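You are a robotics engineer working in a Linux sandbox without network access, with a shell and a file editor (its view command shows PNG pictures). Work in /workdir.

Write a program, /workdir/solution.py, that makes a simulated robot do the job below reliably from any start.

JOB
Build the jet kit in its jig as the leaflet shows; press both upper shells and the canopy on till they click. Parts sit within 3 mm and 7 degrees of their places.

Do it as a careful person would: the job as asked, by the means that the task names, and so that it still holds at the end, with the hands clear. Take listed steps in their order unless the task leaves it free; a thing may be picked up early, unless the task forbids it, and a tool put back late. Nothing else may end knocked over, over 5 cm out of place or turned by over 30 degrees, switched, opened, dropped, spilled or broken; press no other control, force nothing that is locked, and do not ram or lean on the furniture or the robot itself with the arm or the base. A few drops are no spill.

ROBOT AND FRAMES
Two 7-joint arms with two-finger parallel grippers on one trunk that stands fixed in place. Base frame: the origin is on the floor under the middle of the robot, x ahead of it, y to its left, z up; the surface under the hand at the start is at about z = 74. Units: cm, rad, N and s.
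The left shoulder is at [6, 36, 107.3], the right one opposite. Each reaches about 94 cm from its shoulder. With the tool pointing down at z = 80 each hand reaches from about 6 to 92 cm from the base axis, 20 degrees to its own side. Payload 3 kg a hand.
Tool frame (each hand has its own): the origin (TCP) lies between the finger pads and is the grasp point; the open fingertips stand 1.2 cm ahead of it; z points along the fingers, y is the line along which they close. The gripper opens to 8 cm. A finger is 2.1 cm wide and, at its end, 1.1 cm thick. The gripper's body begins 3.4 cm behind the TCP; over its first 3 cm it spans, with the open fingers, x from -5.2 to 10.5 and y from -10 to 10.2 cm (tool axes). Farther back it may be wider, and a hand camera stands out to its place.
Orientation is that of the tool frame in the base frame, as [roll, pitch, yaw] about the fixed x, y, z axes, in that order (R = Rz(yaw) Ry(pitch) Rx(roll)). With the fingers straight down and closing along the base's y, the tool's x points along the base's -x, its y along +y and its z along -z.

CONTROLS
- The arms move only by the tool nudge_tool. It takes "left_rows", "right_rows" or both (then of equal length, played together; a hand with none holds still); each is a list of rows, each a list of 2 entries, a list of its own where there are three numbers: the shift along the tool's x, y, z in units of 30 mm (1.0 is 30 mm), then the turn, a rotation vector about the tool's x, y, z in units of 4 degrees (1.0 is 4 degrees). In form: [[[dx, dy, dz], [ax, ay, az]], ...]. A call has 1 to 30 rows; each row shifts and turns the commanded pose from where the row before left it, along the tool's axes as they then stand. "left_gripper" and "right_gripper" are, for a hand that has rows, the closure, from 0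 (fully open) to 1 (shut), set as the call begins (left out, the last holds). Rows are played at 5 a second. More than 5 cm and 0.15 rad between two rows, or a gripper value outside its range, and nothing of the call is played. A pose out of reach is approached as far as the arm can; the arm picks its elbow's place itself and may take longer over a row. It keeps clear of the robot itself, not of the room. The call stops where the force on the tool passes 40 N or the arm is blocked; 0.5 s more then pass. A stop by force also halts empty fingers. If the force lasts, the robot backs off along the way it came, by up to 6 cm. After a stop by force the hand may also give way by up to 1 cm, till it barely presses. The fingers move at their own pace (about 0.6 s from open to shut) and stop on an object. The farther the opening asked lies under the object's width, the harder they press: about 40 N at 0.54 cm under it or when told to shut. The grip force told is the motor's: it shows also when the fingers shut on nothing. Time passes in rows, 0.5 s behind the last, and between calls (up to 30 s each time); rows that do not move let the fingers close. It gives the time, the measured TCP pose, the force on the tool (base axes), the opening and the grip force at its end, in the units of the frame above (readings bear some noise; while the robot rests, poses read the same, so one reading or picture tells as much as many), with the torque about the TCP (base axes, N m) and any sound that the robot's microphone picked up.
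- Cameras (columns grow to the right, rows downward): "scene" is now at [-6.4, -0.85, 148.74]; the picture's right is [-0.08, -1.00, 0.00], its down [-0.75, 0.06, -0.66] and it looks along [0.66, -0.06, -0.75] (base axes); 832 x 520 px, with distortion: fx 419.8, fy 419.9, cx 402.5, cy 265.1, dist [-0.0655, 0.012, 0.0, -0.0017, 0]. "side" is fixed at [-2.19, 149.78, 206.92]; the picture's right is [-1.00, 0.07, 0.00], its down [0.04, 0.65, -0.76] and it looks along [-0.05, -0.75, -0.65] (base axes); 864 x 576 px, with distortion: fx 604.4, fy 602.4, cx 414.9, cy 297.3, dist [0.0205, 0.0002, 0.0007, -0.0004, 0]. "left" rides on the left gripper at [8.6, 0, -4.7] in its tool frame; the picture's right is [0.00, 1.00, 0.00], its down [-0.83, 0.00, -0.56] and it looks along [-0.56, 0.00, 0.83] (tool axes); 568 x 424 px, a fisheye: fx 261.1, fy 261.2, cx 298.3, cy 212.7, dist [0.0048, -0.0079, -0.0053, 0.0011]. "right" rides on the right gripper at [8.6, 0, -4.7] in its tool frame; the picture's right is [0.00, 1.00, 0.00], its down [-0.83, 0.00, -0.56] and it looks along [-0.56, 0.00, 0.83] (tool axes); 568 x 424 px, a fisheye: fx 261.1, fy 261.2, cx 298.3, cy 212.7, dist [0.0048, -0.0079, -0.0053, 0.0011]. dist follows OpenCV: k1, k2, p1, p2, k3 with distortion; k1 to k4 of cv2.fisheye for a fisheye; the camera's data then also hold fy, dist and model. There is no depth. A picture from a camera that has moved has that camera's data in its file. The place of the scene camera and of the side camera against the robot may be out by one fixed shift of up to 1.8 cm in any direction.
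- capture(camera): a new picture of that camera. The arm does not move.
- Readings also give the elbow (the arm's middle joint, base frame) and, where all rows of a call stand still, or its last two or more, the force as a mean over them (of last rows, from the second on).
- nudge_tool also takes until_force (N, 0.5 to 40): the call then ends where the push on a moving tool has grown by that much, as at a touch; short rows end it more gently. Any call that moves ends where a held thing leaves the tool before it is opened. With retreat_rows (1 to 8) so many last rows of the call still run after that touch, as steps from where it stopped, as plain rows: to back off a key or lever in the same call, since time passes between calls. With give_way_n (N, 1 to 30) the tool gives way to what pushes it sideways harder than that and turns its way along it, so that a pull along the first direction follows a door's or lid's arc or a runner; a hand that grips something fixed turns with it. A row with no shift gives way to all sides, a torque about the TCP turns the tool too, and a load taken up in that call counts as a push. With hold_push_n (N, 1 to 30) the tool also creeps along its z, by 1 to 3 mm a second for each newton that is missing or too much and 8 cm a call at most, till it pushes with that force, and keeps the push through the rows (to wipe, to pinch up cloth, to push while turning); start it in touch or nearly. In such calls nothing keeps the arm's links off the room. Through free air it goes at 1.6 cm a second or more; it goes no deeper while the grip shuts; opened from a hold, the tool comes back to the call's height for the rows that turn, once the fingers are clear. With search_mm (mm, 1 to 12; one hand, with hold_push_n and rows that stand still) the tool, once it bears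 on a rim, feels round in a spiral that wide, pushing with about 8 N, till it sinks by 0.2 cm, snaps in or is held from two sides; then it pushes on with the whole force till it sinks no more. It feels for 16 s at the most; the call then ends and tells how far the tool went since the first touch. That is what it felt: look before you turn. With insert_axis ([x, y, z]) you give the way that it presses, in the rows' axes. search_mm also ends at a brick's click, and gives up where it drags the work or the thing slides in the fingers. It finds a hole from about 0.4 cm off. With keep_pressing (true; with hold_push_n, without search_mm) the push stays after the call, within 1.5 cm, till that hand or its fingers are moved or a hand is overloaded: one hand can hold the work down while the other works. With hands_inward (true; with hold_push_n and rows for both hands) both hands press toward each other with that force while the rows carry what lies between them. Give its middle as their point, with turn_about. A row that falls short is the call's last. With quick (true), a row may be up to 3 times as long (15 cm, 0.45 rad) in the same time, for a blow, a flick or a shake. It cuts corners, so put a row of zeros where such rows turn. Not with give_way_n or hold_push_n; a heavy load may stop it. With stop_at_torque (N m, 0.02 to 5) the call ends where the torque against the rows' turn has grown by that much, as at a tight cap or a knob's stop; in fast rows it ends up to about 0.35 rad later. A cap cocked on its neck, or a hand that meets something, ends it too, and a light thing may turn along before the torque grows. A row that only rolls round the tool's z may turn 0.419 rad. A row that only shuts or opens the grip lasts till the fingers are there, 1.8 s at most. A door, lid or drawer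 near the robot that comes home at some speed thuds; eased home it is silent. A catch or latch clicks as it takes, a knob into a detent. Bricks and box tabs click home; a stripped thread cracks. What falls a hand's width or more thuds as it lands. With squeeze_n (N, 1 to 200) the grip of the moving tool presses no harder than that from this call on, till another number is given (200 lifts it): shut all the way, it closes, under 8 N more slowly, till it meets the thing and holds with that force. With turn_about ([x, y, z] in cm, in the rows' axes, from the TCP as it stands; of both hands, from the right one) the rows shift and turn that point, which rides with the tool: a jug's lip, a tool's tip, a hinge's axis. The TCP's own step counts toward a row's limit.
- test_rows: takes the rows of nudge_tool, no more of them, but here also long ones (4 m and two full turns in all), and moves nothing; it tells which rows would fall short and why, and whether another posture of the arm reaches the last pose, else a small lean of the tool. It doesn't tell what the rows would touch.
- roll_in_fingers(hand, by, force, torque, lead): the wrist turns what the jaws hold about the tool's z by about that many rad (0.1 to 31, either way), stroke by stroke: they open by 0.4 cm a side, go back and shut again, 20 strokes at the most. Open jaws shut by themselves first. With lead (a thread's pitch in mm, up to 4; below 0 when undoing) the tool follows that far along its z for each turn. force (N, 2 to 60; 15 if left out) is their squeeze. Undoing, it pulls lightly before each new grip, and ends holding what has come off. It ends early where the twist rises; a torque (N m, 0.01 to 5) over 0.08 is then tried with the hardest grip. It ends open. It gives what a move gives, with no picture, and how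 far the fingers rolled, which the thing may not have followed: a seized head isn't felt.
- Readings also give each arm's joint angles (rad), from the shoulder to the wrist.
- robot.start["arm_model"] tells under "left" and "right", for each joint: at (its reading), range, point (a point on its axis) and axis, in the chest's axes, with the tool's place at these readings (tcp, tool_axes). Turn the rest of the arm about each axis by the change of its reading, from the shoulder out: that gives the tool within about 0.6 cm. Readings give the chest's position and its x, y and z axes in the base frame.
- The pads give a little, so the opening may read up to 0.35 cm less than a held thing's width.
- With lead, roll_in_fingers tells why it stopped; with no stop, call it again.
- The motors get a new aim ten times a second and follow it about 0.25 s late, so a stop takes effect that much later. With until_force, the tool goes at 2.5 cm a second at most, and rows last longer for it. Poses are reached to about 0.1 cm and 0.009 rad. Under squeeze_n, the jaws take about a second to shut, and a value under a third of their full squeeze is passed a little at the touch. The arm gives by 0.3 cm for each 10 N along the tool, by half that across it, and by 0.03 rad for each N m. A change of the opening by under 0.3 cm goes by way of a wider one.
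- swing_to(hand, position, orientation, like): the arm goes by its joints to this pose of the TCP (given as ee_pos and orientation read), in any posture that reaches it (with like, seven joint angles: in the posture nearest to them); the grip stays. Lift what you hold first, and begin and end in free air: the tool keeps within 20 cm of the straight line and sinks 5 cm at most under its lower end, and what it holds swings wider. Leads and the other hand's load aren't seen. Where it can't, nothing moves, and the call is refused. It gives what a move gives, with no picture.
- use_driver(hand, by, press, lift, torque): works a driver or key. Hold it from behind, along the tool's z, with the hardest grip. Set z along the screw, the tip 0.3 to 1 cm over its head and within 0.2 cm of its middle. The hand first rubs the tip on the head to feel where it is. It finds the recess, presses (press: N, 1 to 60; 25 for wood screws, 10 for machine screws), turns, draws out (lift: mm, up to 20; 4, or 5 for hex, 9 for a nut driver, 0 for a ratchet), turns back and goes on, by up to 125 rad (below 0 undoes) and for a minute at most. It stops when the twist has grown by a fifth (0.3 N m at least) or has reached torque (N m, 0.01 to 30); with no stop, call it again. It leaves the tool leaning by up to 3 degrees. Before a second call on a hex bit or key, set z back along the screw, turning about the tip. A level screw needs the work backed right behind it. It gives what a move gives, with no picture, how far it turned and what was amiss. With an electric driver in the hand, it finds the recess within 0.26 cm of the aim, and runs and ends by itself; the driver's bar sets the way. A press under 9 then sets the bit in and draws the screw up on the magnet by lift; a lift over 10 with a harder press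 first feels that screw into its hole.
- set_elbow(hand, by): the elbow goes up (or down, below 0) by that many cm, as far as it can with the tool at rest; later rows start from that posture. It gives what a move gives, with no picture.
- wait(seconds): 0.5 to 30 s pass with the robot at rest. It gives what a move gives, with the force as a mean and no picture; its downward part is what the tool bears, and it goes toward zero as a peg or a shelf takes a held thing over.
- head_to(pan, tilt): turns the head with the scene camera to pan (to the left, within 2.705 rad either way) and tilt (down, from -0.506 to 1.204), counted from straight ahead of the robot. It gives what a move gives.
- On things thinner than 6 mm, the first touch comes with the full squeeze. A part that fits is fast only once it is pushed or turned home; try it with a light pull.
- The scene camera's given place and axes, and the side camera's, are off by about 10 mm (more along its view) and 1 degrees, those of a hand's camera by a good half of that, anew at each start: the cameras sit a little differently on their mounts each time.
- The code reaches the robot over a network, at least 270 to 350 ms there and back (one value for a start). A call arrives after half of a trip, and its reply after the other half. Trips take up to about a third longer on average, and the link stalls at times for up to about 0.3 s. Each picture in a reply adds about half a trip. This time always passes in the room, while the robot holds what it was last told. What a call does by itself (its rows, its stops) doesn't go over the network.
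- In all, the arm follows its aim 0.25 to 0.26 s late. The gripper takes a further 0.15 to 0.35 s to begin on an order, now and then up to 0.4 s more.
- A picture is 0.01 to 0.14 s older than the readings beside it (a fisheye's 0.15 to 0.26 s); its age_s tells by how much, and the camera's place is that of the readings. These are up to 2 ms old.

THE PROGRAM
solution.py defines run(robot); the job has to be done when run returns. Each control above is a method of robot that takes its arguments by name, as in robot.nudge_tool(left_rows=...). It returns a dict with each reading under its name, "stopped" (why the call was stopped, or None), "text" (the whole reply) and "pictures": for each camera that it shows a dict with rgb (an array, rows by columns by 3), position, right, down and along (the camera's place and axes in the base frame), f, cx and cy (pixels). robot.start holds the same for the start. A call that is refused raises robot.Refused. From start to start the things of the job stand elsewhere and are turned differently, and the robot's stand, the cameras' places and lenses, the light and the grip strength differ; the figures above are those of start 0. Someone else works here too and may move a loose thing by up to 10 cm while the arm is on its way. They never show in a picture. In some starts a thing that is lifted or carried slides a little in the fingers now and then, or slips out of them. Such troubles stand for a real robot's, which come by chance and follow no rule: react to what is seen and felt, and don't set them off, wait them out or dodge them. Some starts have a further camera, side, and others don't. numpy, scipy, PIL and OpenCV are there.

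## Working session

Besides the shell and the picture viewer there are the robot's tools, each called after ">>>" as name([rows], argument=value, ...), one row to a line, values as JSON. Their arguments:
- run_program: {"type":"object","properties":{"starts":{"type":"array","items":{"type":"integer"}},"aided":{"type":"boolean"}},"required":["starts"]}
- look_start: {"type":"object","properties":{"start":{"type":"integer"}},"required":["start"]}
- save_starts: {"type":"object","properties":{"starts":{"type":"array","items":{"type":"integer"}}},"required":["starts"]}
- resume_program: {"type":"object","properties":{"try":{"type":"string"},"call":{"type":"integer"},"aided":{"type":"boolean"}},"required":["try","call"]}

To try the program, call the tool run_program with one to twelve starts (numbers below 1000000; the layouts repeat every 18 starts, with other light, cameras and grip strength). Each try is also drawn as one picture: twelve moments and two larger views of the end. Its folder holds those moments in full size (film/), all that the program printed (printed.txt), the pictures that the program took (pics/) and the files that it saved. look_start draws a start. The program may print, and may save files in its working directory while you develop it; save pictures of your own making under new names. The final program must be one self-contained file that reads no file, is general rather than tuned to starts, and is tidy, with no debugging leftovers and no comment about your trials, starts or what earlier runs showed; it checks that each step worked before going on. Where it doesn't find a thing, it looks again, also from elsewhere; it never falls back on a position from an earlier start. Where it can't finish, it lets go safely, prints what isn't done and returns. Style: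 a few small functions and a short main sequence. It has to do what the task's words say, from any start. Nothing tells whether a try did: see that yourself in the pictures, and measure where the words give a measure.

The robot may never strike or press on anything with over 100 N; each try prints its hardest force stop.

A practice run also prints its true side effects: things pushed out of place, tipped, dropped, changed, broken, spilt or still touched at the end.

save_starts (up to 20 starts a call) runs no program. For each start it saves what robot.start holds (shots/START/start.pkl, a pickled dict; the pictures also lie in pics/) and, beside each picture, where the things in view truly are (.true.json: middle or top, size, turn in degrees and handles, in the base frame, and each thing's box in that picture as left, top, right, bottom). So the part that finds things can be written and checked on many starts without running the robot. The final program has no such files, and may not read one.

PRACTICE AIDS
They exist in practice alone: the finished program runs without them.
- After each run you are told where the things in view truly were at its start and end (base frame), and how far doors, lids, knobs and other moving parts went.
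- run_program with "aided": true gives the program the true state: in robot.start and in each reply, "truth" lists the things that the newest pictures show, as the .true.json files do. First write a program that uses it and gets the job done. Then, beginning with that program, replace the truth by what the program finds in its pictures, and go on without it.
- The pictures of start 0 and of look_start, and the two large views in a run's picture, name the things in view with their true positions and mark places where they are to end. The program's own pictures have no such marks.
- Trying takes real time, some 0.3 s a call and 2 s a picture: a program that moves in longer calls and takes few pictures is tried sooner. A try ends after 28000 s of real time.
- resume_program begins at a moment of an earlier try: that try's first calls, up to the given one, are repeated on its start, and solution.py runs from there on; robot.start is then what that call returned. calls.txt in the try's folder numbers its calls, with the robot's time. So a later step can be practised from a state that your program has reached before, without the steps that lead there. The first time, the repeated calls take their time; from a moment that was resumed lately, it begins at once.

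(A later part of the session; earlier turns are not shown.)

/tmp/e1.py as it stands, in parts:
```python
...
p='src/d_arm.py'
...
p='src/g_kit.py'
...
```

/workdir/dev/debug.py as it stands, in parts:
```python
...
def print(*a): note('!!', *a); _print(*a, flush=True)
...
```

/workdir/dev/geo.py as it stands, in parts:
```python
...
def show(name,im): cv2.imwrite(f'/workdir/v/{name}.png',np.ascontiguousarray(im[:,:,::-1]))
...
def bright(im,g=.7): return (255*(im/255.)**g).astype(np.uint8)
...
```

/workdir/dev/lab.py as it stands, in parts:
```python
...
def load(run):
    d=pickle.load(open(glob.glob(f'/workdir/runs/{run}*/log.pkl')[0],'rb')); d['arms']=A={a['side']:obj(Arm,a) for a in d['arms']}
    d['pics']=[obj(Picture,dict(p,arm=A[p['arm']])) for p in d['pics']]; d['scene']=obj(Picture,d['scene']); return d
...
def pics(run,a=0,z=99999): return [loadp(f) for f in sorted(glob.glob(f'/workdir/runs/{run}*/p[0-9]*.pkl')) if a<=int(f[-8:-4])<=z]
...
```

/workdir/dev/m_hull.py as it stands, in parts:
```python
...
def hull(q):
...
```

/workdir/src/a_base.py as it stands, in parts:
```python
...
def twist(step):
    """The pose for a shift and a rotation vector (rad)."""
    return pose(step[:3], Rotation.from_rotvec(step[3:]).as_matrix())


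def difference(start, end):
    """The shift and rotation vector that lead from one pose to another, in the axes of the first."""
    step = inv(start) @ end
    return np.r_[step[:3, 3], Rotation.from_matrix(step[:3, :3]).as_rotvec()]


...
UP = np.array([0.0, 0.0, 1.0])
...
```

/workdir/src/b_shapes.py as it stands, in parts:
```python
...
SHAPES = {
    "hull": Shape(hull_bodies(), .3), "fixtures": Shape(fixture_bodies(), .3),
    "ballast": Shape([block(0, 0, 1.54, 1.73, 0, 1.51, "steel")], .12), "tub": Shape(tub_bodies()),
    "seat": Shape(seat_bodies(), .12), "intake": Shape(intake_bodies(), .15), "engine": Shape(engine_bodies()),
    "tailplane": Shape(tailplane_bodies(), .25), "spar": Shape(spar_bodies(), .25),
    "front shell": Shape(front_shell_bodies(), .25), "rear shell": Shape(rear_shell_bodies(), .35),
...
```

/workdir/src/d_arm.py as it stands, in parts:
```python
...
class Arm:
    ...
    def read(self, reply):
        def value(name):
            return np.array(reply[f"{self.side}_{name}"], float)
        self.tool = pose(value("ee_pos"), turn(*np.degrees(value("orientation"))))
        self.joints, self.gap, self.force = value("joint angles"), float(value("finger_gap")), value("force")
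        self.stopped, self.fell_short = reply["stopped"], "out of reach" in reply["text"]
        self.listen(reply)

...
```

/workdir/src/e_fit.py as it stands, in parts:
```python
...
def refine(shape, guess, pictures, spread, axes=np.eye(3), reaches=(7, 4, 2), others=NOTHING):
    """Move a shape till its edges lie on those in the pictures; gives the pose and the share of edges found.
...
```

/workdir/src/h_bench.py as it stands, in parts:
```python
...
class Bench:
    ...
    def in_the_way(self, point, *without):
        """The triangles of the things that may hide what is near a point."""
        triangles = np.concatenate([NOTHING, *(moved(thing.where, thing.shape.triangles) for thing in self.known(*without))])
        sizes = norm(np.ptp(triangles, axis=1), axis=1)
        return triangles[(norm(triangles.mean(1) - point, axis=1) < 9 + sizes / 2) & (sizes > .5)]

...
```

```bash
cd /workdir; cat dev/lab.py | head -80
```

```text
import sys,glob,pickle,time,json,os
sys.path.insert(0,'/workdir/dev')
for _f in sorted(glob.glob('/workdir/src/[a-y]_*.py')): exec(compile(open(_f).read(),_f,'exec'))
def note(*a): pass
from geo import show,grid,ruler,bright
np.set_printoptions(precision=2,suppress=True,linewidth=170)
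def obj(cls,d):
    o=cls.__new__(cls); o.__dict__.update(d); return o
def load(run):
    d=pickle.load(open(glob.glob(f'/workdir/runs/{run}*/log.pkl')[0],'rb')); d['arms']=A={a['side']:obj(Arm,a) for a in d['arms']}
    d['pics']=[obj(Picture,dict(p,arm=A[p['arm']])) for p in d['pics']]; d['scene']=obj(Picture,d['scene']); return d
def mosaic(pics,mat,x0,x1,y0,y1,res,z=0,pw=12):
    xs,ys=np.arange(x0,x1,1/res),np.arange(y0,y1,1/res); acc=0;W=1e-30
    for p in pics:
        v,s=p.plan_view(mat,xs,ys,z); e=moved(inv(mat),p.eye); w=s*(1+((xs[:,None]-e[0])**2+(ys-e[1])**2)/e[2]**2)**-pw
        acc=acc+v*w[...,None]; W=W+w
    return np.ascontiguousarray((acc/W[...,None]).astype(np.uint8).transpose(1,0,2)[::-1])
NAME={'nose ballast':'ballast','cockpit tub':'tub','ejection seat':'seat','air intake':'intake','spar carrier':'spar','tailplane':'tailplane'}
def crop(p,c,w,res,T=None,shape=None,others=None,gamma=.75):
    c=np.array(c,float); d=unit(c-p.eye); ex=unit(np.cross(p.camera[:3,1],d)); ey=np.cross(d,ex); F=pose(c,np.c_[ey,ex,-d]); g=(np.arange(int(w*res))+.5)/res-w/2
    im=np.ascontiguousarray(bright(cv2.remap(p.rgb,p.project(moved(F,lattice(g,g,[0])[:,:,0])),None,cv2.INTER_CUBIC),gamma))
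    if T is not None:
        X=moved(T,shape.visible_edges(T,p,NOTHING if others is None else others)[0])-p.eye; Y=X*(norm(c-p.eye)/(X@d))[:,None]
        for u,v in zip((Y@ex+w/2)*res-.5,(Y@ey+w/2)*res-.5):
            if 0<=u<len(im)-1 and 0<=v<len(im)-1: im[int(v):int(v)+2,int(u):int(u)+2]=(255,0,255)
    return im
def rpy(T): return Rotation.from_matrix(T[:3,:3]).as_euler('xyz',degrees=True)
def true_pose(t):
    s=SHAPES[NAME[t['name']]]; R=turn(z=t['yaw']); return pose(np.array(t['centre'])-R@((s.corners.min(0)+s.corners.max(0))/2),R)
def groups(d):
    G={}
    for p in d['pics']:
        if p.tag!='s': G.setdefault(id(p.tag),(p.tag,[]))[1].append(p)
    return list(G.values())
RUNS=(18,19,21,22,24,25,27,28,31,35)
def old(p):
    C=p.camera; return dict(rgb=p.rgb,position=C[:3,3],right=C[:3,0],down=C[:3,1],along=C[:3,2],f=p.focal[0],fy=p.focal[1],cx=p.centre[0],cy=p.centre[1],dist=p.dist,model='fisheye',gap=p.gap)
def multifit(build,par,inst,dof=(0,1,5),its=2,step=.15):
    """inst: [(T,pics)]; joint fit of the dimensions over all instances"""
    import mesh as M
    names=list(par); par=dict(par); inst=[[T,[old(p) for p in P]] for T,P in inst]; dof=list(dof); k=len(dof)
    for R in (4,3,2,2)[-its-1:]:
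        me=M.Mesh(build(**par),step); dP=[me.pts(np.vstack([v for v,f in build(**{**par,n:par[n]+.01})]))-me.P for n in names]; rows=[]
        for j,(T,L) in enumerate(inst):
            for p in L:
                i,sil=me.visible(moved(inv(T),p['position'])); X=moved(T,me.P[i]); ok=M.free(p,M.proj(p,X)); i=i[ok];X=X[ok]
                if len(i)<3: continue
                uv,n,g,d,G,sc=M.profiles(p,X,me.T[i]@T[:3,:3].T,R); gl=g@T[:3,:3]; J=np.zeros((len(i),len(names)+k*len(inst)))
                J[:,:len(names)]=np.stack([(gl*q[i]).sum(1)*100 for q in dP],1); J[:,len(names)+k*j:][:,:k]=np.c_[gl,np.cross(me.P[i],gl)][:,dof]
                rows.append((J,*M.peaks(G,d),np.minimum(sc*me.len[i]/3,1)))
        J,D,S,w=map(np.concatenate,zip(*rows)); x,H,sup=M.solve(J,D,S,w,np.eye(J.shape[1])*100,np.geomspace(R*.45,.6,8))
        for n,v in zip(names,x): par[n]+=v
        for j,it in enumerate(inst): e=np.zeros(6); e[dof]=x[len(names)+k*j:][:k]; it[0]=it[0]@twist(e)
    sd=np.sqrt(np.diag(inv(H+np.eye(len(H))))); print(len(inst),'sup %.2f'%sup,', '.join(f'{n}={par[n]:.2f}'+('?' if s>.015 else '') for n,s in zip(names,sd)))
    return par,[T for T,_ in inst]
LAID=[('engine',(11.17,-11,1.0)),('engine',(20.97,-11,1.0)),('nozzle',(27.84,-12.47,1.1)),('nozzle',(33.64,-12.47,1.1)),('fin',(41.28,-8.15,0)),('fin',(41.28,-12.95,0)),('starboard wing',(39.83,.5,1.74)),('port wing',(29.83,13,1.74)),('nose cone',(-15.5,-13.03,1.72)),('hull',(0,0,0))]
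def exact(d):
    m=d['mat']; return pose((round((m[0,3]-.5)/5)*5+.5,round(m[1,3]/5)*5,75),turn(z=-90))
def nearby(P,c,r=19): return [p for p in P if norm((p.eye-c)[:2])<r and p.shows(p.project(np.array([c])))[0]]
def hull_pose(d):
    P=[p for p in d['pics'] if p.tag=='s']; return exact(d)
def laid_cloud(): return np.vstack([moved(pose(a),SHAPES[k].cloud) for k,a in LAID]+[SHAPES['fixtures'].cloud])
def best_views(P,c,n=4):
    Q=[p for p in P if p.shows(p.project(np.array([c])))[0]]; return sorted(Q,key=lambda p:norm(p.eye-c))[:n]
class Fake:
    def __init__(s,n): s.start=pickle.load(open(f'/workdir/shots/{n%18}/start.pkl','rb'))
OFFS={0:(0,0),1:(10,10),2:(-5,-5),3:(-15,5),4:(-10,15),5:(-5,5),6:(0,10),7:(-10,0),8:(0,10),9:(10,0),10:(-20,10),11:(0,0),12:(-10,5),13:(-20,15),14:(10,10),15:(-15,5),16:(0,10),17:(10,0)}
def fake_bench(n,found):
    b=Bench(Fake(n)); dx,dy=OFFS[n%18]; b.mat=b.table=pose((65.5+dx,dy,75),turn(z=-90)); b.fixtures.where=b.hull.where=b.mat
    found=list(found)+[(k,b.mat@pose(a)) for k,A in CRADLES.items() for a in A if k!='hull' and k not in [f[0] for f in found]]
    for k,w in found: next(t for t in b.parts if t.kind==k and t.where is None).where=w
    return b
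def describe(b,p):
    a,g=p.stations()[:2]; f=lambda T:f'{np.degrees(np.arccos(-T[2,2])):.0f}'; cl=None
    return f"{p.arm.side[0]} w{p.grip.width:.1f} c{p.grip.cost:.1f} lean{f(a)}/{f(g)}"
def loadp(f):
    d=pickle.load(open(f,'rb')); s=d['state']; b=Bench.__new__(Bench); b.pulled=False; b.arms=[obj(Arm,dict(dict(mishaps=[]),**a,load=None)) for a in s['arms']]; b.mat,b.table=s['mat'],s['table']
    b.fixtures,b.hull,*b.parts=[Thing(k,w,None if i is None else LEAFLET[i]) for k,w,i in s['things']]
    for k,v in s.get('extra',{}).items(): setattr(b,k,v)
    a=next(a for a in b.arms if a.side==d['side']); a.load=None if d['load'] is None else b.parts[d['load']]
```

```bash
cd /workdir; sed -n 80,100p dev/lab.py; sed -n '/^12[5-9] /p;/^13[0-4] /p' runs/033_start72/replies.txt | cut -c1-260; sed -n '/^90 /p' runs/033_start72/replies.txt | cut -c1-400; cat > /tmp/v.py <<'E'
exec(open('/workdir/dev/lab.py').read())
r,a,z=sys.argv[1],int(sys.argv[2]),int(sys.argv[3])
fs=[f for f in sorted(glob.glob(f'/workdir/runs/{r}*/p[0-9]*.pkl')) if a<=int(f[-8:-4])<=z]
fs=[fs[i] for i in np.unique(np.linspace(0,len(fs)-1,int(sys.argv[4]) if len(sys.argv)>4 else 6).astype(int))]
ims=[]
for f in fs:
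    im=np.ascontiguousarray(bright(pickle.load(open(f,'rb'))['pic']['rgb'][:330,60:540],.8)); cv2.putText(im,f[-8:-4],(5,20),0,.7,(255,255,0),2); ims.append(im)
while len(ims)%3: ims.append(0*ims[0])
show('a',np.vstack([np.hstack(ims[i:i+3]) for i in range(0,len(ims),3)]))
E
cp /tmp/v.py dev/v.py; python3 dev/v.py 033_start72 135 142 3
```

```text
    a=next(a for a in b.arms if a.side==d['side']); a.load=None if d['load'] is None else b.parts[d['load']]
    p=obj(Picture,dict(d['pic'],arm=a)); p.bench=b; p.truth=d.get('truth'); p.n=int(f[-8:-4]); return p
def pics(run,a=0,z=99999): return [loadp(f) for f in sorted(glob.glob(f'/workdir/runs/{run}*/p[0-9]*.pkl')) if a<=int(f[-8:-4])<=z]
def loads(run,i):
    s=pickle.load(open(glob.glob(f'/workdir/runs/{run}*/s{i:02d}.pkl')[0],'rb')); b=Bench.__new__(Bench); b.pulled=False; b.arms=[obj(Arm,dict(dict(mishaps=[]),**a,load=None)) for a in s['arms']]; b.mat,b.table=s['mat'],s['table']
    b.fixtures,b.hull,*b.parts=[Thing(k,w,None if i is None else LEAFLET[i]) for k,w,i in s['things']]
    for k,v in s.get('extra',{}).items(): setattr(b,k,v)
    return b
125 258.0 nudge l 2 {} [65.39, -16.5, 80.75] [0.1, -0.4, 0.4] [0.01, 0.0, 0.0] 2.29 | 
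126 259.3 nudge l 2 {} [65.59, -16.61, 80.54] [0.1, 0.2, -0.1] [0.01, -0.01, 0.01] 2.29 | 
127 260.9 nudge l 10 {'until_force': 3} [65.7, -16.75, 80.26] [-0.4, 0.2, 0.8] [0.02, -0.03, -0.01] 2.29 | stopped in row 4 (left hand): the force on the tool changed by as much as was asked; the commanded pose now lies on the row's line, as far along as the t
128 263.1 nudge l 7 {'hold_push_n': 4, 'give_way_n': 1} [65.62, -16.72, 80.13] [-1.25, -0.19, 3.14] [0.01, 0.04, 0.02] 2.29 | 
129 264.7 nudge l 6 {'until_force': 3} [65.6, -16.67, 80.13] [-1.8, -0.6, 2.5] [0.02, 0.01, 0.02] 2.29 | stopped in row 4 (left hand): the force on the tool changed by as much as was asked; the commanded pose now lies on the row's line, as far along as the too
130 267.5 nudge l 10 {'hold_push_n': 4} [65.56, -16.55, 79.72] [0.4, -1.4, 2.3] [0.02, -0.03, -0.04] 2.29 | 
131 269.0 nudge l 3 {'until_force': 3} [65.59, -16.57, 79.69] [-0.9, 0.4, 2.7] [0.05, 0.03, 0.0] 2.29 | stopped in row 3 (left hand): the force on the tool changed by as much as was asked; the commanded pose now lies on the row's line, as far along as the tool
132 270.9 nudge l 3 {'left_gripper': 0.53} [65.55, -16.56, 79.63] [0.27, -0.07, 0.68] [-0.03, -0.01, -0.02] 3.79 | 
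133 273.1 nudge l 7 {} [65.42, -16.62, 83.91] [0.0, 0.1, 0.1] [-0.02, -0.02, -0.04] 3.79 | 
134 276.4 nudge l 12 {} [66.76, 9.13, 110.33] [-0.34, 0.43, 0.28] [-0.01, -0.01, -0.01] 3.79 | 
90 189.5 nudge l 6 {'until_force': 10} [73.42, 36.49, 80.31] [0.3, -0.3, -0.2] [0.02, 0.0, -0.01] 0.0 | stopped in row 6 (left hand): the held thing left the tool; the commanded pose is now the measured one
```

View /workdir/v/a.png

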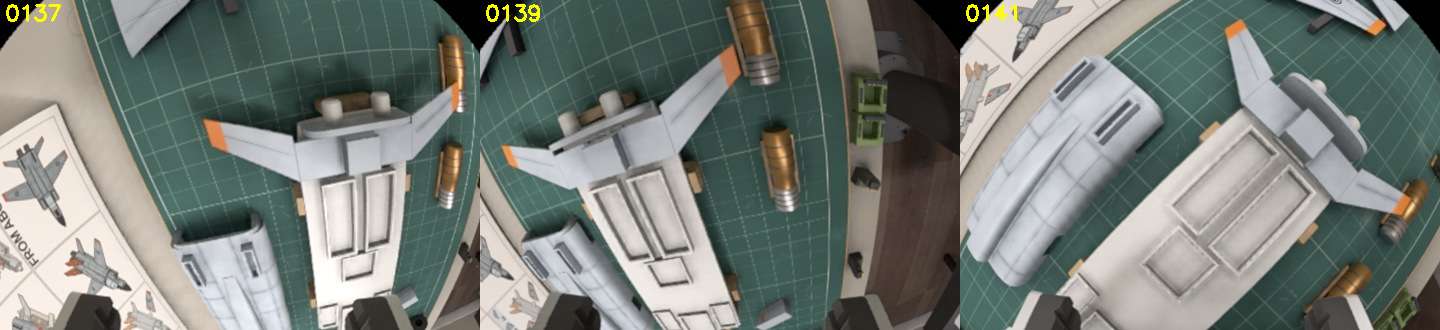

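```bash
cd /workdir; cat > /tmp/a.py <<'E'
exec(open('/workdir/dev/lab.py').read())
for run,a,z in (('033_start72',135,142),('033_start72',250,262),('033_start75',100,107)):
    P=[p for p in pics(run,a,z) if p.arm.load is None]; b=P[-1].bench
    w=b.hull.where
    for _ in range(2): w,s=refine(SHAPES['hull'],w,P,(.2,.2,.3,2,2,1))
    d=difference(b.mat,w); print(len(P),d[:3],np.degrees(d[3:]),s)
E
python3 /tmp/a.py
```

```text
3 [-0.3   0.03  0.65] [-0.24  2.79  0.01] 0.5386065422606071
5 [-0.66  0.2   0.65] [ 0.03  2.79 -0.7 ] 0.5429019638991466
3 [-0.05 -0.02 -0.04] [-0.16 -0.13 -0.02] 0.4841663496962074
```

```bash
cd /workdir; ./lg 033_start82 340 700 'misfit|^[0-9]+ (found)|located $|inhand $|settle' | cut -c1-130 | head -70
```

```text
345 STOP nudge_tool stopped in row 2 (left hand): the force on the tool passed its limit at 40 N (the readings are from after
345 gap nozzle -2.25 (-1.0 -2.4 4.0) [-0.17 0.18 -0.87|-0.3 -0.5 -0.0]
346 !! The nozzle needs another try: the fingers did not close on the nozzle.
360 review ballast q0.33 0.24
360 review seat q0.32 0.12
360 review engine q0.46 0.12
360 review nozzle q0.16 0.61
366 close nozzle q0.34
366   located TRUE[-0.04 -0.04 -0.05] dyaw-88 tilt90/0
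366 review nozzle q0.02 0.74
372 close nozzle q0.04
380 wide nozzle q0.39
386 close nozzle q0.42
386   located TRUE[ 0.03 -0.02 -0.05] dyaw-91 tilt90/0
392 close nozzle q0.35
392   located TRUE[-0.05 -0.06 -0.05] dyaw-90 tilt90/0
392 plan right w2.3 tcp[ 1.91 -0.2   1.12] lean26/26 c4.6 from[ 27.1 -12.7   1.1]
407 gap nozzle -0.38 (-0.3 -0.5 2.0) [0.05 0.01 -0.15|0.1 -0.4 0.0]
408   inhand TRUE[-0.05  0.02 -0.06] dyaw-91 tilt91/0
408 held nozzle 0.67 0.63 [-0.03 0.04 0.01|-0.0 -0.1 -0.2]
410 HEARD ['heard: thud']
410 STOP nudge_tool stopped in row 6 (right hand): the held thing left the tool; the commanded pose is now the measured one 
410 !! The nozzle needs another try: the right hand did not get through.
424 review ballast q0.35 0.13
424 review seat q0.26 0.12
424 review engine q0.44 0.17
424 review engine q0.45 0.10
424 review nozzle q0.00 0.20
432 close nozzle q0.07
440 wide nozzle q0.39
447 close nozzle q0.36
447   located TRUE[-0.05  0.06 -0.05] dyaw90 tilt90/0
447 review nozzle q0.41 0.11
447 review port wing q0.85 0.13
453 close nozzle q0.35
453   located TRUE[-0.02  0.04 -0.05] dyaw90 tilt90/0
453 via left w2.3 tcp[ 1.29 -0.18  1.01] lean12/12 c6.3 from[24.2 -8.6  1.2]
468 gap nozzle -0.12 (-0.3 -0.6 0.2) [0.00 0.06 0.05|0.2 0.1 -0.1]
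469   inhand TRUE[ 0.01 -0.08  0.39] dyaw90 tilt90/0
469 held nozzle 0.19 0.52 [-0.03 0.00 0.00|-0.0 -0.2 0.1]
480 close nozzle q0.39
480   located TRUE[-0.03 -0.06 -0.05] dyaw91 tilt90/0
480 plan left w2.3 tcp[ 1.91 -0.2   1.12] lean26/26 c3.7 from[11.7  8.8  1.2]
493 gap nozzle -2.27 (8.2 1.5 11.5) [-0.19 -0.06 -1.03|0.2 -0.5 -0.0]
494 !! The nozzle needs another try: the fingers did not close on the nozzle.
508 review seat q0.40 0.19
508 review nozzle q0.40 0.57
514 close nozzle q0.40
514   located TRUE[-0.05 -0.02 -0.05] dyaw91 tilt90/0
520 close nozzle q0.41
520   located TRUE[-0.04 -0.   -0.05] dyaw91 tilt90/0
520 plan right w2.3 tcp[ 1.91 -0.2   1.12] lean26/26 c4.7 from[11.7  8.3  1.2]
531 gap nozzle -2.25 (6.4 2.3 14.0) [0.12 -0.12 -0.92|0.0 0.9 0.1]
532 !! The nozzle needs another try: the fingers did not close on the nozzle.
546 review seat q0.40 0.19
546 review nozzle q0.14 0.55
552 close nozzle q0.40
552   located TRUE[-0.08 -0.03 -0.05] dyaw92 tilt90/0
558 close nozzle q0.45
558   located TRUE[-0.09 -0.04 -0.05] dyaw91 tilt90/0
558 plan left w2.3 tcp[ 1.91 -0.2   1.12] lean26/26 c5.2 from[11.1  7.6  1.2]
569 STOP nudge_tool stopped in row 3 (left hand): the held thing left the tool; the commanded pose is now the measured one 
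569 gap nozzle -2.27 (2.0 1.0 1.8) [-0.25 -0.03 -1.08|-0.1 -0.4 -0.3]
570 !! The nozzle needs another try: the fingers did not close on the nozzle.
584 review seat q0.40 0.18
584 review nozzle q0.03 0.44
590 close nozzle q0.49
590   located TRUE[-0.03  0.04 -0.05] dyaw90 tilt90/0
596 close nozzle q0.45
596   located TRUE[-0.02  0.   -0.05] dyaw91 tilt90/0
```

```bash
cd /workdir; for s in 76 85; do echo == $s; awk '/--- 15/{p=1} /--- 17/{p=0} p' runs/033_start$s/notes.txt | grep -v -E 'misfit|close|review|inhand|settle|located|sits' | cut -c1-110; done
```

```text
== 76
373 --- 15 nozzle
379 plan left w2.3 tcp[2.05 0.   0.9 ] lean36/36 c3.7 from[ 27.8 -12.5   1.1]
386 gap nozzle -0.22 (-0.4 -0.6 0.1) [-0.01 -0.04 0.02|-0.3 0.1 -0.1]
387 held nozzle 0.64 0.64 [0.05 0.04 0.00|0.1 -0.1 -0.2]
390 track nozzle 74 q0.64 q0.64 [0.00 0.00 -0.01|0.0 0.1 -0.0]
394 touch nozzle [-0.10 -0.02 -0.09|-0.0 0.3 0.2] (-0.3 -1.2 0.0)
402 => OK nozzle TRUE[ 0.04 -0.   -0.15] dyaw-92 tilt90/0 cpu104 real680
402 --- 16 nozzle
408 plan right w2.2 tcp[2.2 0.  1.1] lean36/36 c8.2 from[ 33.6 -12.5   1.1]
423 gap nozzle -0.13 (0.1 -0.2 -0.1) [0.06 0.05 -0.02|-0.1 -0.0 -0.4]
424 held nozzle 0.59 0.72 [0.06 0.04 -0.01|0.0 -0.1 -0.3]
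427 track nozzle 70 q0.43 q0.46 [0.03 -0.01 -0.11|0.0 -2.2 -0.1]
434 touch nozzle [-0.11 0.04 0.13|0.1 -0.0 -0.1] (0.8 -2.3 -1.1)
442 => OK nozzle TRUE[ 0.   -0.14 -0.14] dyaw-90 tilt90/0 cpu115 real737
== 85
333 --- 15 nozzle
341 plan left w2.2 tcp[2.2 0.  1.1] lean36/36 c3.8 from[ 27.9 -12.5   1.1]
351 gap nozzle -0.50 (-0.3 0.7 -0.3) [0.05 0.04 -0.06|0.2 -0.0 0.4]
352 held nozzle 0.27 0.68 [-0.06 0.01 0.03|-0.0 0.2 -0.1]
355 track nozzle 29 q0.61 q0.63 [0.01 0.02 0.06|0.0 0.8 -0.4]
359 touch nozzle [0.48 -0.03 0.24|-0.3 0.1 -0.1] (-0.3 0.7 -1.0)
361 touch nozzle [0.47 -0.11 0.26|-0.3 -0.4 -0.1] (0.3 -0.4 -0.6)
362 touch nozzle [0.46 -0.07 0.23|-0.2 -0.2 0.3] (0.6 -0.9 -0.5)
364 touch nozzle [0.44 -0.07 0.19|-0.2 -0.2 0.3] (0.0 -0.8 -0.3)
365 touch nozzle [0.44 -0.09 0.19|-0.2 -0.2 0.2] (0.6 -0.7 -1.1)
367 touch nozzle [0.44 -0.07 0.20|-0.2 -0.5 0.2] (0.3 -1.6 -0.4)
368 touch nozzle [0.44 -0.08 0.20|-0.2 0.1 0.2] (0.6 -0.6 -1.1)
370 touch nozzle [0.44 -0.10 0.18|-0.1 -0.2 0.1] (-0.3 0.3 -0.6)
371 touch nozzle [0.44 -0.10 0.15|-0.1 -0.1 0.1] (-0.2 -1.3 -0.7)
373 touch nozzle [0.46 -0.12 0.16|-0.1 -0.1 0.1] (-0.1 -1.0 -1.1)
375 track nozzle 29 q0.32 q0.64 [-0.46 0.01 -0.14|-0.0 -1.7 -0.4]
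375 host [-0.04 -0.10 0.00|-0.0 -0.0 -0.2]
380 touch nozzle [0.07 0.00 -0.02|-0.1 -0.4 0.3] (-0.9 -0.2 0.3)
388 => OK nozzle TRUE[-0.02 -0.04 -0.15] dyaw93 tilt90/0 cpu103 real686
388 --- 16 nozzle
394 plan left w2.2 tcp[2.2 0.  1.1] lean36/36 c7.9 from[ 33.6 -12.5   1.1]
404 gap nozzle -0.43 (0.6 -1.0 0.5) [0.01 0.03 -0.05|0.2 0.1 -0.2]
405 held nozzle 0.12 0.54 [0.01 -0.01 -0.01|-0.0 -0.1 0.1]
405 !! The nozzle needs another try: the nozzle does not sit in the fingers as it should.
431 plan left w2.2 tcp[2.2 0.  1.1] lean36/36 c9.8 from[ 32.9 -12.6   1.2]
441 gap nozzle -0.46 (-0.7 -1.5 0.6) [0.06 -0.01 -0.07|-0.2 0.0 -0.1]
442 held nozzle 0.16 0.59 [0.03 0.02 -0.01|0.0 -0.0 -0.2]
445 track nozzle 18 q0.59 q0.72 [-0.42 0.03 0.04|0.0 8.9 -0.3]
450 touch nozzle [0.60 0.07 0.11|0.1 -0.4 0.1] (-0.9 -0.3 -0.5)
452 touch nozzle [0.60 0.03 0.17|0.1 -0.2 0.1] (0.6 -1.3 -1.3)
453 touch nozzle [0.60 0.04 0.11|0.1 -0.2 0.1] (0.1 -0.6 0.1)
455 touch nozzle [0.60 0.01 0.11|0.1 -0.4 0.2] (0.3 -1.5 -0.2)
456 touch nozzle [0.60 -0.01 0.15|0.1 -0.2 0.2] (0.2 -2.0 -0.1)
458 touch nozzle [0.59 -0.06 0.10|0.2 -0.6 0.0] (0.4 -1.4 0.5)
459 touch nozzle [0.58 -0.05 0.09|0.2 -0.1 0.1] (1.0 -0.8 -1.0)
461 touch nozzle [0.57 0.00 0.16|0.2 -0.4 0.1] (0.3 -1.1 -0.1)
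462 touch nozzle [0.58 -0.04 0.09|0.2 -0.4 0.1] (0.2 -0.7 -0.3)
464 touch nozzle [0.57 -0.00 0.12|0.2 -0.4 0.1] (0.8 -1.3 0.0)
466 track nozzle 18 q0.57 q0.75 [-0.41 0.03 0.01|0.0 9.0 -0.3]
466 host [0.02 0.02 0.00|0.0 -0.0 0.1]
469 touch nozzle [0.52 -0.02 0.23|-0.3 0.2 0.0] (0.4 -0.4 -0.6)
471 touch nozzle [0.51 -0.04 0.22|-0.3 0.2 -0.0] (-1.1 -1.0 -0.6)
472 touch nozzle [0.51 -0.01 0.27|-0.3 0.2 -0.0] (-0.2 -0.5 -0.3)
474 touch nozzle [0.49 -0.04 0.27|-0.2 -0.2 -0.0] (-0.2 -1.9 -0.4)
475 touch nozzle [0.49 -0.04 0.21|-0.2 -0.1 -0.0] (-1.0 -0.5 -0.6)
477 touch nozzle [0.45 -0.13 0.25|-0.1 -0.2 0.0] (0.3 -0.5 -1.4)
478 touch nozzle [0.45 -0.12 0.25|-0.1 -0.2 0.0] (1.1 -0.4 -0.9)
480 touch nozzle [0.45 -0.13 0.22|-0.1 -0.1 -0.1] (0.8 -0.7 -0.1)
481 touch nozzle [0.45 -0.13 0.21|-0.1 -0.1 -0.1] (0.1 -0.9 -0.4)
483 touch nozzle [0.44 -0.09 0.14|-0.1 -0.2 -0.1] (-0.2 -0.6 -1.0)
484 !! The nozzle needs another try: the nozzle does not go in.
510 plan left w2.2 tcp[2.2 0.  1.1] lean36/36 c10.2 from[ 32.7 -12.6   1.1]
522 gap nozzle -0.45 (-0.6 -0.1 1.0) [0.04 -0.01 -0.02|0.1 -0.0 -0.0]
523 held nozzle 0.27 0.67 [-0.07 0.02 0.04|0.0 0.1 -0.0]
526 track nozzle 35 q0.56 q0.64 [-0.26 -0.01 0.15|-0.1 0.5 0.1]
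529 touch nozzle [0.66 0.11 -0.07|0.2 -0.0 0.3] (-0.3 -0.7 0.3)
531 touch nozzle [0.28 -0.01 -0.00|0.3 -0.4 0.4] (0.0 -1.1 0.3)
532 touch nozzle [0.28 0.01 -0.05|0.2 0.1 0.3] (-0.4 -0.8 -0.3)
534 touch nozzle [0.27 -0.04 -0.05|0.3 -0.1 0.4] (1.2 -0.9 1.1)
535 touch nozzle [0.28 -0.02 -0.05|0.3 -0.1 0.3] (0.1 0.3 0.8)
537 touch nozzle [0.29 -0.04 -0.02|0.3 -0.1 0.3] (0.0 -0.5 -0.4)
538 touch nozzle [0.29 -0.02 0.02|0.3 -0.1 0.4] (-0.1 -0.9 -0.3)
540 touch nozzle [0.26 -0.06 0.04|0.3 -0.1 0.4] (0.2 -1.2 -0.1)
541 touch nozzle [0.26 -0.09 -0.03|0.3 -0.1 0.3] (-0.3 0.2 -0.6)
543 touch nozzle [0.25 -0.05 0.02|0.3 -0.1 0.3] (1.0 -1.0 0.1)
545 track nozzle 35 q0.57 q0.70 [-0.35 -0.01 -0.28|0.0 -7.1 0.1]
545 host [-0.18 0.03 0.00|0.0 -0.0 0.2]
549 touch nozzle [1.82 -0.03 -0.07|-0.2 -0.1 0.1] (0.0 0.2 0.1)
551 touch nozzle [0.41 -0.04 0.03|-0.2 -0.1 0.1] (0.6 0.1 -0.6)
552 touch nozzle [0.41 -0.03 0.02|-0.2 -0.1 0.1] (0.3 -0.6 0.1)
554 touch nozzle [0.42 -0.01 0.09|-0.2 -0.4 0.0] (0.2 -0.8 -0.5)
555 touch nozzle [0.40 0.00 0.03|-0.2 -0.3 0.1] (-0.6 -1.0 -0.6)
557 touch nozzle [0.38 -0.02 0.02|-0.1 -0.3 0.1] (0.0 -1.8 -0.4)
558 touch nozzle [0.38 -0.01 0.02|-0.1 -0.3 -0.0] (-0.2 0.4 -0.4)
560 touch nozzle [0.36 -0.03 0.03|-0.1 -0.3 0.1] (0.0 -1.2 -0.1)
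561 touch nozzle [0.37 -0.04 0.03|-0.1 -0.3 -0.0] (-0.6 -1.1 0.0)
563 touch nozzle [0.36 -0.02 0.00|-0.1 -0.3 0.0] (-0.3 -0.9 0.5)
564 !! The nozzle needs another try: the nozzle does not go in.
598 wide nozzle q0.49
610 plan right w2.2 tcp[ 2.2  -0.2   1.08] lean37/37 c9.4 from[ 29.2 -12.1   1.2]
621 gap nozzle -0.46 (-1.3 -2.6 1.8) [-0.13 0.05 -0.12|-0.2 -0.2 0.2]
622 held nozzle 0.21 0.80 [-0.08 0.05 0.05|-0.0 0.1 -0.4]
625 track nozzle 42 q0.45 q0.60 [-0.22 -0.00 0.09|-0.0 -3.3 -0.6]
628 touch nozzle [0.13 -0.05 0.11|0.2 0.0 0.2] (-0.3 -0.7 -1.5)
637 => OK nozzle TRUE[-0.    0.03 -0.15] dyaw-90 tilt90/0 cpu152 real1071
```

```bash
cd /workdir; cat > /tmp/a.py <<'E'
exec(open('/workdir/dev/lab.py').read())
def rides(b,P):
    body=next((t for t in b.parts if t.kind=='rear shell' and t.step),b.hull)
    local=inv(b.hull.where)@body.where; others=b.in_the_way(P[0].eye*(1,1,0)+UP*78,body)
    out=[]
    for step in ((0,0,0,0,0,0),(-.4,0,.65,0,.05,0),(0,.2,.3,.07,0,0),(0,-.2,.3,-.07,0,0)):
        w,s=refine(body.shape,b.mat@twist(np.array(step,float))@local,P,(.2,.15,.1,.7,.5,1),b.mat[:3,:3],others=others)
        out.append((s,difference(b.mat,w@inv(local))))
    return body.kind,out
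for run in sys.argv[1:]:
    L=[l.split() for l in open(glob.glob(f'runs/{run}*/notes.txt')[0]) if ' => ' in l]
    for l in L:
        n=int(l[0]); P=[p for p in pics(run,n-7,n) if p.arm.load is None][-3:]; t=time.time()
        k,o=rides(P[-1].bench,P); r=max(o[1:],key=lambda e:e[0])
        print(run,n,l[3][:6],k[:4],'seat %.2f z%.2f r%.1f p%.1f'%(o[0][0],o[0][1][2],*np.degrees(o[0][1][3:5])),'| rival %.2f z%.2f r%.1f p%.1f'%(r[0],r[1][2],*np.degrees(r[1][3:5])),'%.1fs'%(time.time()-t))
E
python3 /tmp/a.py 033_start72 033_start75 033_start85
```

```text
033_start72 141 tailpl hull seat 0.57 z0.63 r-0.2 p2.7 | rival 0.58 z0.65 r-0.2 p2.8 1.5s
033_start75 106 tailpl hull seat 0.55 z-0.03 r-0.2 p-0.1 | rival 0.55 z-0.01 r-0.8 p-0.0 0.5s
033_start75 143 spar hull seat 0.51 z0.03 r0.2 p0.2 | rival 0.51 z0.03 r-0.3 p0.2 1.0s
033_start75 197 front hull seat 0.59 z-0.00 r-0.3 p0.0 | rival 0.56 z0.02 r0.7 p-0.2 0.4s
033_start75 241 rear hull seat 0.48 z-0.03 r0.1 p0.0 | rival 0.45 z0.14 r-3.1 p0.4 0.7s
033_start75 280 fin rear seat 0.43 z0.03 r-0.1 p-0.1 | rival 0.40 z0.16 r2.0 p0.3 0.3s
033_start75 317 fin rear seat 0.42 z0.03 r-0.1 p0.1 | rival 0.39 z0.12 r1.4 p0.4 0.4s
033_start75 349 canopy rear seat 0.63 z0.06 r0.1 p0.0 | rival 0.59 z0.12 r0.1 p1.3 0.3s
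033_start75 386 nozzle rear seat 0.33 z-0.03 r-0.1 p-0.4 | rival 0.32 z0.62 r0.4 p2.1 0.4s
033_start75 427 nozzle rear seat 0.38 z-0.08 r0.2 p-0.2 | rival 0.41 z0.24 r-2.9 p-0.7 0.4s
033_start75 460 nose rear seat 0.82 z-0.01 r0.0 p-0.0 | rival 0.72 z0.29 r4.0 p-0.0 0.1s
033_start75 501 starbo rear seat 0.44 z0.09 r0.2 p0.2 | rival 0.35 z0.05 r-1.5 p-0.2 0.3s
033_start75 546 port rear seat 0.45 z0.10 r-0.4 p0.1 | rival 0.42 z0.24 r-0.8 p1.3 0.3s
033_start85 104 tailpl hull seat 0.65 z-0.05 r0.2 p-0.1 | rival 0.65 z-0.02 r0.1 p0.1 0.7s
033_start85 139 spar hull seat 0.63 z0.00 r0.3 p0.2 | rival 0.63 z0.01 r0.8 p0.1 0.7s
033_start85 185 front hull seat 0.55 z-0.03 r0.0 p-0.1 | rival 0.54 z-0.02 r0.9 p-0.1 1.1s
033_start85 218 rear hull seat 0.47 z-0.04 r0.2 p-0.2 | rival 0.49 z0.24 r0.1 p0.9 0.6s
033_start85 257 fin rear seat 0.52 z0.01 r-0.0 p0.1 | rival 0.49 z0.09 r2.3 p0.2 0.3s
033_start85 293 fin rear seat 0.49 z0.07 r-0.0 p0.3 | rival 0.48 z0.23 r-0.3 p1.2 0.5s
033_start85 333 canopy rear seat 0.62 z0.06 r0.1 p-0.0 | rival 0.56 z0.12 r0.1 p1.2 0.3s
033_start85 388 nozzle rear seat 0.35 z0.04 r0.0 p0.0 | rival 0.35 z0.65 r0.1 p2.2 0.2s
033_start85 637 nozzle rear seat 0.40 z-0.03 r-0.3 p-0.0 | rival 0.33 z0.59 r0.1 p2.8 0.3s
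033_start85 674 nose rear seat 0.65 z0.05 r0.2 p-0.1 | rival 0.60 z0.11 r0.3 p1.0 0.3s
033_start85 723 starbo rear seat 0.48 z0.11 r0.7 p0.1 | rival 0.47 z0.18 r0.6 p0.6 0.4s
033_start85 769 port rear seat 0.41 z0.08 r-0.6 p0.0 | rival 0.38 z0.18 r-0.8 p1.1 0.4s
```

```bash
cd /workdir; for s in 75 76 82 85; do grep -E 'touch (starb|port|nose|canopy)|=> .* (starb|port|fin)|press ' runs/033_start$s/notes.txt | cut -c1-85; done; grep -h -E 'touch fin|touch front|touch rear' runs/033_start{76,82,85}/notes.txt | cut -c1-60
```

```text
189 press front shell [0.04 0.02 0.03|0.1 -0.1 0.1] (-0.8 -0.6 0.8)
280 => OK fin TRUE[-0.05  0.2   0.06] dyaw0 tilt4/0 cpu77 real549
317 => OK fin TRUE[-0.07 -0.01  0.06] dyaw-0 tilt0/0 cpu80 real596
341 touch canopy [0.10 0.05 -0.09|-0.3 -0.1 -0.1] (0.9 -0.1 0.2)
452 touch nose cone [0.11 -0.07 0.00|0.2 -0.2 0.0] (-0.1 2.0 -0.4)
493 touch starboard wing [-0.23 -0.02 0.07|-0.0 -0.2 -0.4] (0.8 -0.6 0.0)
501 => OK starboard wing TRUE[-0.25 -0.08 -0.26] dyaw-0 tilt2/0 cpu118 real866
538 touch port wing [-0.28 0.16 -0.04|0.2 0.2 0.2] (-1.2 0.4 0.0)
546 => OK port wing TRUE[-0.25  0.16 -0.34] dyaw-0 tilt1/1 cpu123 real930
298 => OK fin TRUE[-0.1  -0.    0.07] dyaw0 tilt0/0 cpu84 real555
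336 => OK fin TRUE[-0.1  -0.    0.06] dyaw-0 tilt0/0 cpu87 real595
365 touch canopy [0.05 -0.01 -0.07|-0.3 -0.1 -0.1] (0.5 0.9 -1.2)
472 touch nose cone [-0.01 0.01 -0.06|0.0 0.1 -0.1] (0.2 1.0 -0.7)
518 touch starboard wing [-0.23 -0.06 0.02|-0.0 -0.1 0.1] (0.0 -0.7 -0.6)
528 => OK starboard wing TRUE[-0.28 -0.11 -0.28] dyaw0 tilt2/0 cpu126 real844
564 touch port wing [-0.15 0.09 0.03|0.0 -0.1 0.1] (-1.1 0.4 0.1)
572 => OK port wing TRUE[-0.26  0.14 -0.35] dyaw0 tilt1/1 cpu131 real904
255 => OK fin TRUE[-0.04 -0.04  0.06] dyaw-0 tilt0/0 cpu81 real511
290 => OK fin TRUE[-0.08  0.17  0.07] dyaw-0 tilt3/0 cpu84 real552
318 touch canopy [-0.04 -0.01 -0.11|0.2 -0.1 0.1] (2.9 -1.3 -0.4)
257 => OK fin TRUE[-0.01  0.01  0.06] dyaw1 tilt0/0 cpu79 real503
293 => OK fin TRUE[-0.08  0.01  0.06] dyaw-1 tilt0/0 cpu82 real540
324 touch canopy [-0.06 0.03 0.06|0.4 0.1 -0.3] (-0.3 -0.2 0.0)
325 press canopy [-0.05 -0.00 -0.03|0.3 0.1 -0.2] (-0.7 0.3 1.2)
664 touch nose cone [0.07 0.02 -0.06|0.0 0.3 0.2] (0.1 0.1 -0.3)
715 touch starboard wing [-0.23 -0.13 0.03|-0.1 0.1 -0.2] (3.1 -0.5 0.8)
723 => OK starboard wing TRUE[-0.17 -0.13 -0.29] dyaw0 tilt2/0 cpu162 real1175
761 touch port wing [-0.15 0.11 0.01|-0.1 0.2 0.1] (-0.4 0.8 0.8)
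769 => OK port wing TRUE[-0.1   0.05 -0.31] dyaw0 tilt1/1 cpu169 real1237
189 touch front shell [0.02 -0.03 0.48|-0.1 0.0 0.1] (0.0 -0
191 touch front shell [0.09 0.01 0.49|-0.1 0.0 0.0] (-0.5 -0
193 touch front shell [0.02 -0.05 0.00|0.0 -0.1 0.2] (0.6 -1
225 touch rear shell [-0.06 0.06 1.26|-0.1 -0.3 0.0] (-0.3 -
227 touch rear shell [-0.06 0.01 1.27|0.0 -0.2 0.2] (0.1 0.2
229 touch rear shell [0.01 0.04 1.27|0.1 -0.2 -0.2] (0.0 -0.
231 touch rear shell [0.02 0.06 1.28|0.1 -0.2 -0.2] (0.3 0.2
233 touch rear shell [-0.09 0.02 0.39|0.0 -0.1 -0.2] (0.3 0.
235 touch rear shell [-0.02 0.00 -0.00|0.0 -0.1 -0.2] (0.4 0
290 touch fin [-0.04 0.06 0.11|0.4 0.3 0.0] (-0.7 -0.3 1.2)
326 touch fin [-0.03 0.03 0.82|-0.1 -0.3 -0.0] (0.1 1.1 0.5)
328 touch fin [-0.08 0.04 0.09|-0.1 -0.3 -0.0] (-0.2 -0.5 -0
179 touch front shell [-0.10 0.07 0.51|-0.0 -0.2 0.1] (0.9 -
181 touch front shell [-0.07 0.08 0.51|-0.0 -0.2 0.1] (-0.8 
183 touch front shell [-0.04 0.01 0.02|0.0 -0.1 0.1] (0.3 0.
214 touch rear shell [-0.03 -0.06 0.01|0.0 0.0 -0.1] (1.0 -0
247 touch fin [0.01 -0.03 0.06|0.0 0.0 -0.1] (-0.2 0.3 0.2)
280 touch fin [-0.08 0.01 0.25|-0.1 -0.0 0.1] (0.9 0.3 -0.7)
282 touch fin [-0.06 0.02 0.04|-0.1 -0.0 0.1] (1.1 1.3 1.1)
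175 touch front shell [0.08 -0.11 0.51|-0.1 0.0 -0.0] (-0.1 
177 touch front shell [0.06 -0.05 0.01|-0.1 0.0 0.1] (0.4 -0
210 touch rear shell [-0.01 0.01 0.03|0.1 0.1 -0.0] (1.0 -0.
249 touch fin [0.04 -0.02 0.06|-0.1 0.1 0.2] (-0.6 0.5 0.5)
283 touch fin [0.00 0.02 0.76|0.1 0.2 -0.2] (0.2 1.1 0.5)
285 touch fin [-0.08 0.05 0.06|0.2 0.2 -0.2] (0.5 0.9 0.5)
```

```bash
cd /workdir; sed -n '/^48[6-9] /p;/^49[0-5] /p;/^53[1-9] /p' runs/033_start75/replies.txt | cut -c1-200; python3 - <<'E'
exec(open('/workdir/dev/lab.py').read())
for run in ('033_start75','033_start76','033_start85'):
  b=pics(run)[-1].bench
  for t in b.parts:
    if t.step: print(t.kind, (inv(b.hull.where)@t.where)[:3,3].round(2), end='; ')
  print()
E
```

```text
486 1027.8 nudge r 16 {} [64.02, -1.81, 79.85] [0.28, 0.31, -0.54] [0.03, 0.0, 0.0] 6.08 | 
488 1030.0 nudge r 2 {} [63.22, -1.85, 79.47] [-0.2, -0.5, -0.6] [-0.02, 0.02, 0.0] 6.08 | 
489 1031.3 nudge r 2 {} [63.3, -1.91, 79.33] [0.4, 0.4, 0.1] [-0.02, -0.02, 0.03] 6.08 | 
490 1032.6 nudge r 2 {} [63.32, -1.93, 79.36] [0.7, 0.0, -1.0] [-0.02, -0.02, -0.02] 6.08 | 
491 1039.5 nudge r 30 {'until_force': 3} [61.54, -1.77, 79.33] [-0.4, 0.3, 0.5] [0.03, -0.02, 0.0] 6.08 | 
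492 1046.4 nudge r 30 {'until_force': 3} [59.73, -1.74, 79.37] [-0.3, 0.2, -0.3] [0.0, -0.03, 0.05] 6.08 | 
493 1049.8 nudge r 15 {'until_force': 3} [59.08, -1.74, 79.44] [0.8, -0.6, 0.0] [0.02, 0.0, 0.0] 6.08 | stopped in row 13 (right hand): the force on the tool changed by as much as was asked; the comma
494 1051.7 nudge r 3 {'right_gripper': 0.05} [59.05, -1.73, 79.35] [0.16, -0.12, -0.33] [0.01, 0.02, 0.04] 7.59 | 
495 1054.1 nudge r 7 {} [59.07, -1.72, 83.57] [0.4, -0.3, 1.2] [-0.01, -0.02, -0.03] 7.59 | 
531 1128.4 nudge r 2 {} [37.97, -2.19, 79.43] [0.1, 0.3, -0.2] [-0.04, 0.03, -0.01] 6.13 | 
532 1129.6 nudge r 2 {} [37.85, -2.02, 79.52] [-0.5, -0.7, -0.6] [-0.01, 0.02, -0.01] 6.13 | 
533 1130.9 nudge r 2 {} [37.86, -2.0, 79.65] [0.2, 0.0, -0.1] [-0.02, 0.0, -0.01] 6.13 | 
534 1132.3 nudge r 2 {} [37.94, -2.01, 79.62] [0.9, -0.4, -0.5] [0.02, -0.01, 0.0] 6.13 | 
535 1133.6 nudge r 2 {} [37.83, -2.01, 79.61] [0.0, 0.8, 0.7] [-0.01, 0.02, -0.01] 6.13 | 
536 1140.5 nudge r 30 {'until_force': 3} [39.69, -1.95, 79.44] [0.1, 0.2, -0.2] [0.0, -0.05, -0.01] 6.13 | 
537 1147.4 nudge r 30 {'until_force': 3} [41.54, -1.79, 79.45] [-0.5, 0.5, 0.4] [0.01, 0.0, -0.01] 6.13 | 
538 1151.2 nudge r 16 {'until_force': 3} [42.25, -1.74, 79.44] [-1.2, 0.4, 0.0] [-0.03, 0.02, 0.0] 6.13 | stopped in row 15 (right hand): the force on the tool changed by as much as was asked; the com
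539 1153.1 nudge r 3 {'right_gripper': 0.05} [42.25, -1.74, 79.44] [-0.15, -0.03, 0.01] [0.03, -0.01, -0.01] 7.6 | 
tailplane [16.67 -0.13  2.63]; spar [ 5.45 -0.14  2.59]; front shell [-4.71 -0.08  2.6 ]; rear shell [ 0.57 -0.11  2.59]; fin [15.76  2.57  5.35]; fin [15.74 -2.75  5.36]; canopy [-3.85 -0.09  4.95]; nozzle [19.03  1.59  3.85]; nozzle [19.09 -1.64  3.83]; nose cone [-10.25  -0.08   3.3 ]; starboard wing [5.22 4.14 3.58]; port wing [ 5.22 -4.29  3.7 ]; 
tailplane [16.68 -0.1   2.61]; spar [ 5.44 -0.11  2.58]; front shell [-4.72 -0.13  2.59]; rear shell [ 0.53 -0.12  2.59]; fin [15.72  2.53  5.35]; fin [15.74 -2.69  5.36]; canopy [-3.89 -0.12  4.95]; nozzle [19.01  1.54  3.84]; nozzle [19.02 -1.65  3.77]; nose cone [-10.29  -0.02   3.29]; starboard wing [5.19 4.13 3.64]; port wing [ 5.24 -4.3   3.68]; 
tailplane [16.59 -0.06  2.6 ]; spar [ 5.38 -0.09  2.57]; front shell [-4.89 -0.06  2.6 ]; rear shell [ 0.48 -0.1   2.6 ]; fin [15.73  2.35  5.35]; fin [15.67 -2.82  5.35]; canopy [-4.03 -0.07  4.96]; nozzle [18.98  1.58  3.82]; nozzle [19.   -1.69  3.8 ]; nose cone [-10.33  -0.04   3.32]; starboard wing [5.21 4.16 3.6 ]; port wing [ 5.22 -4.3   3.69]; 
```

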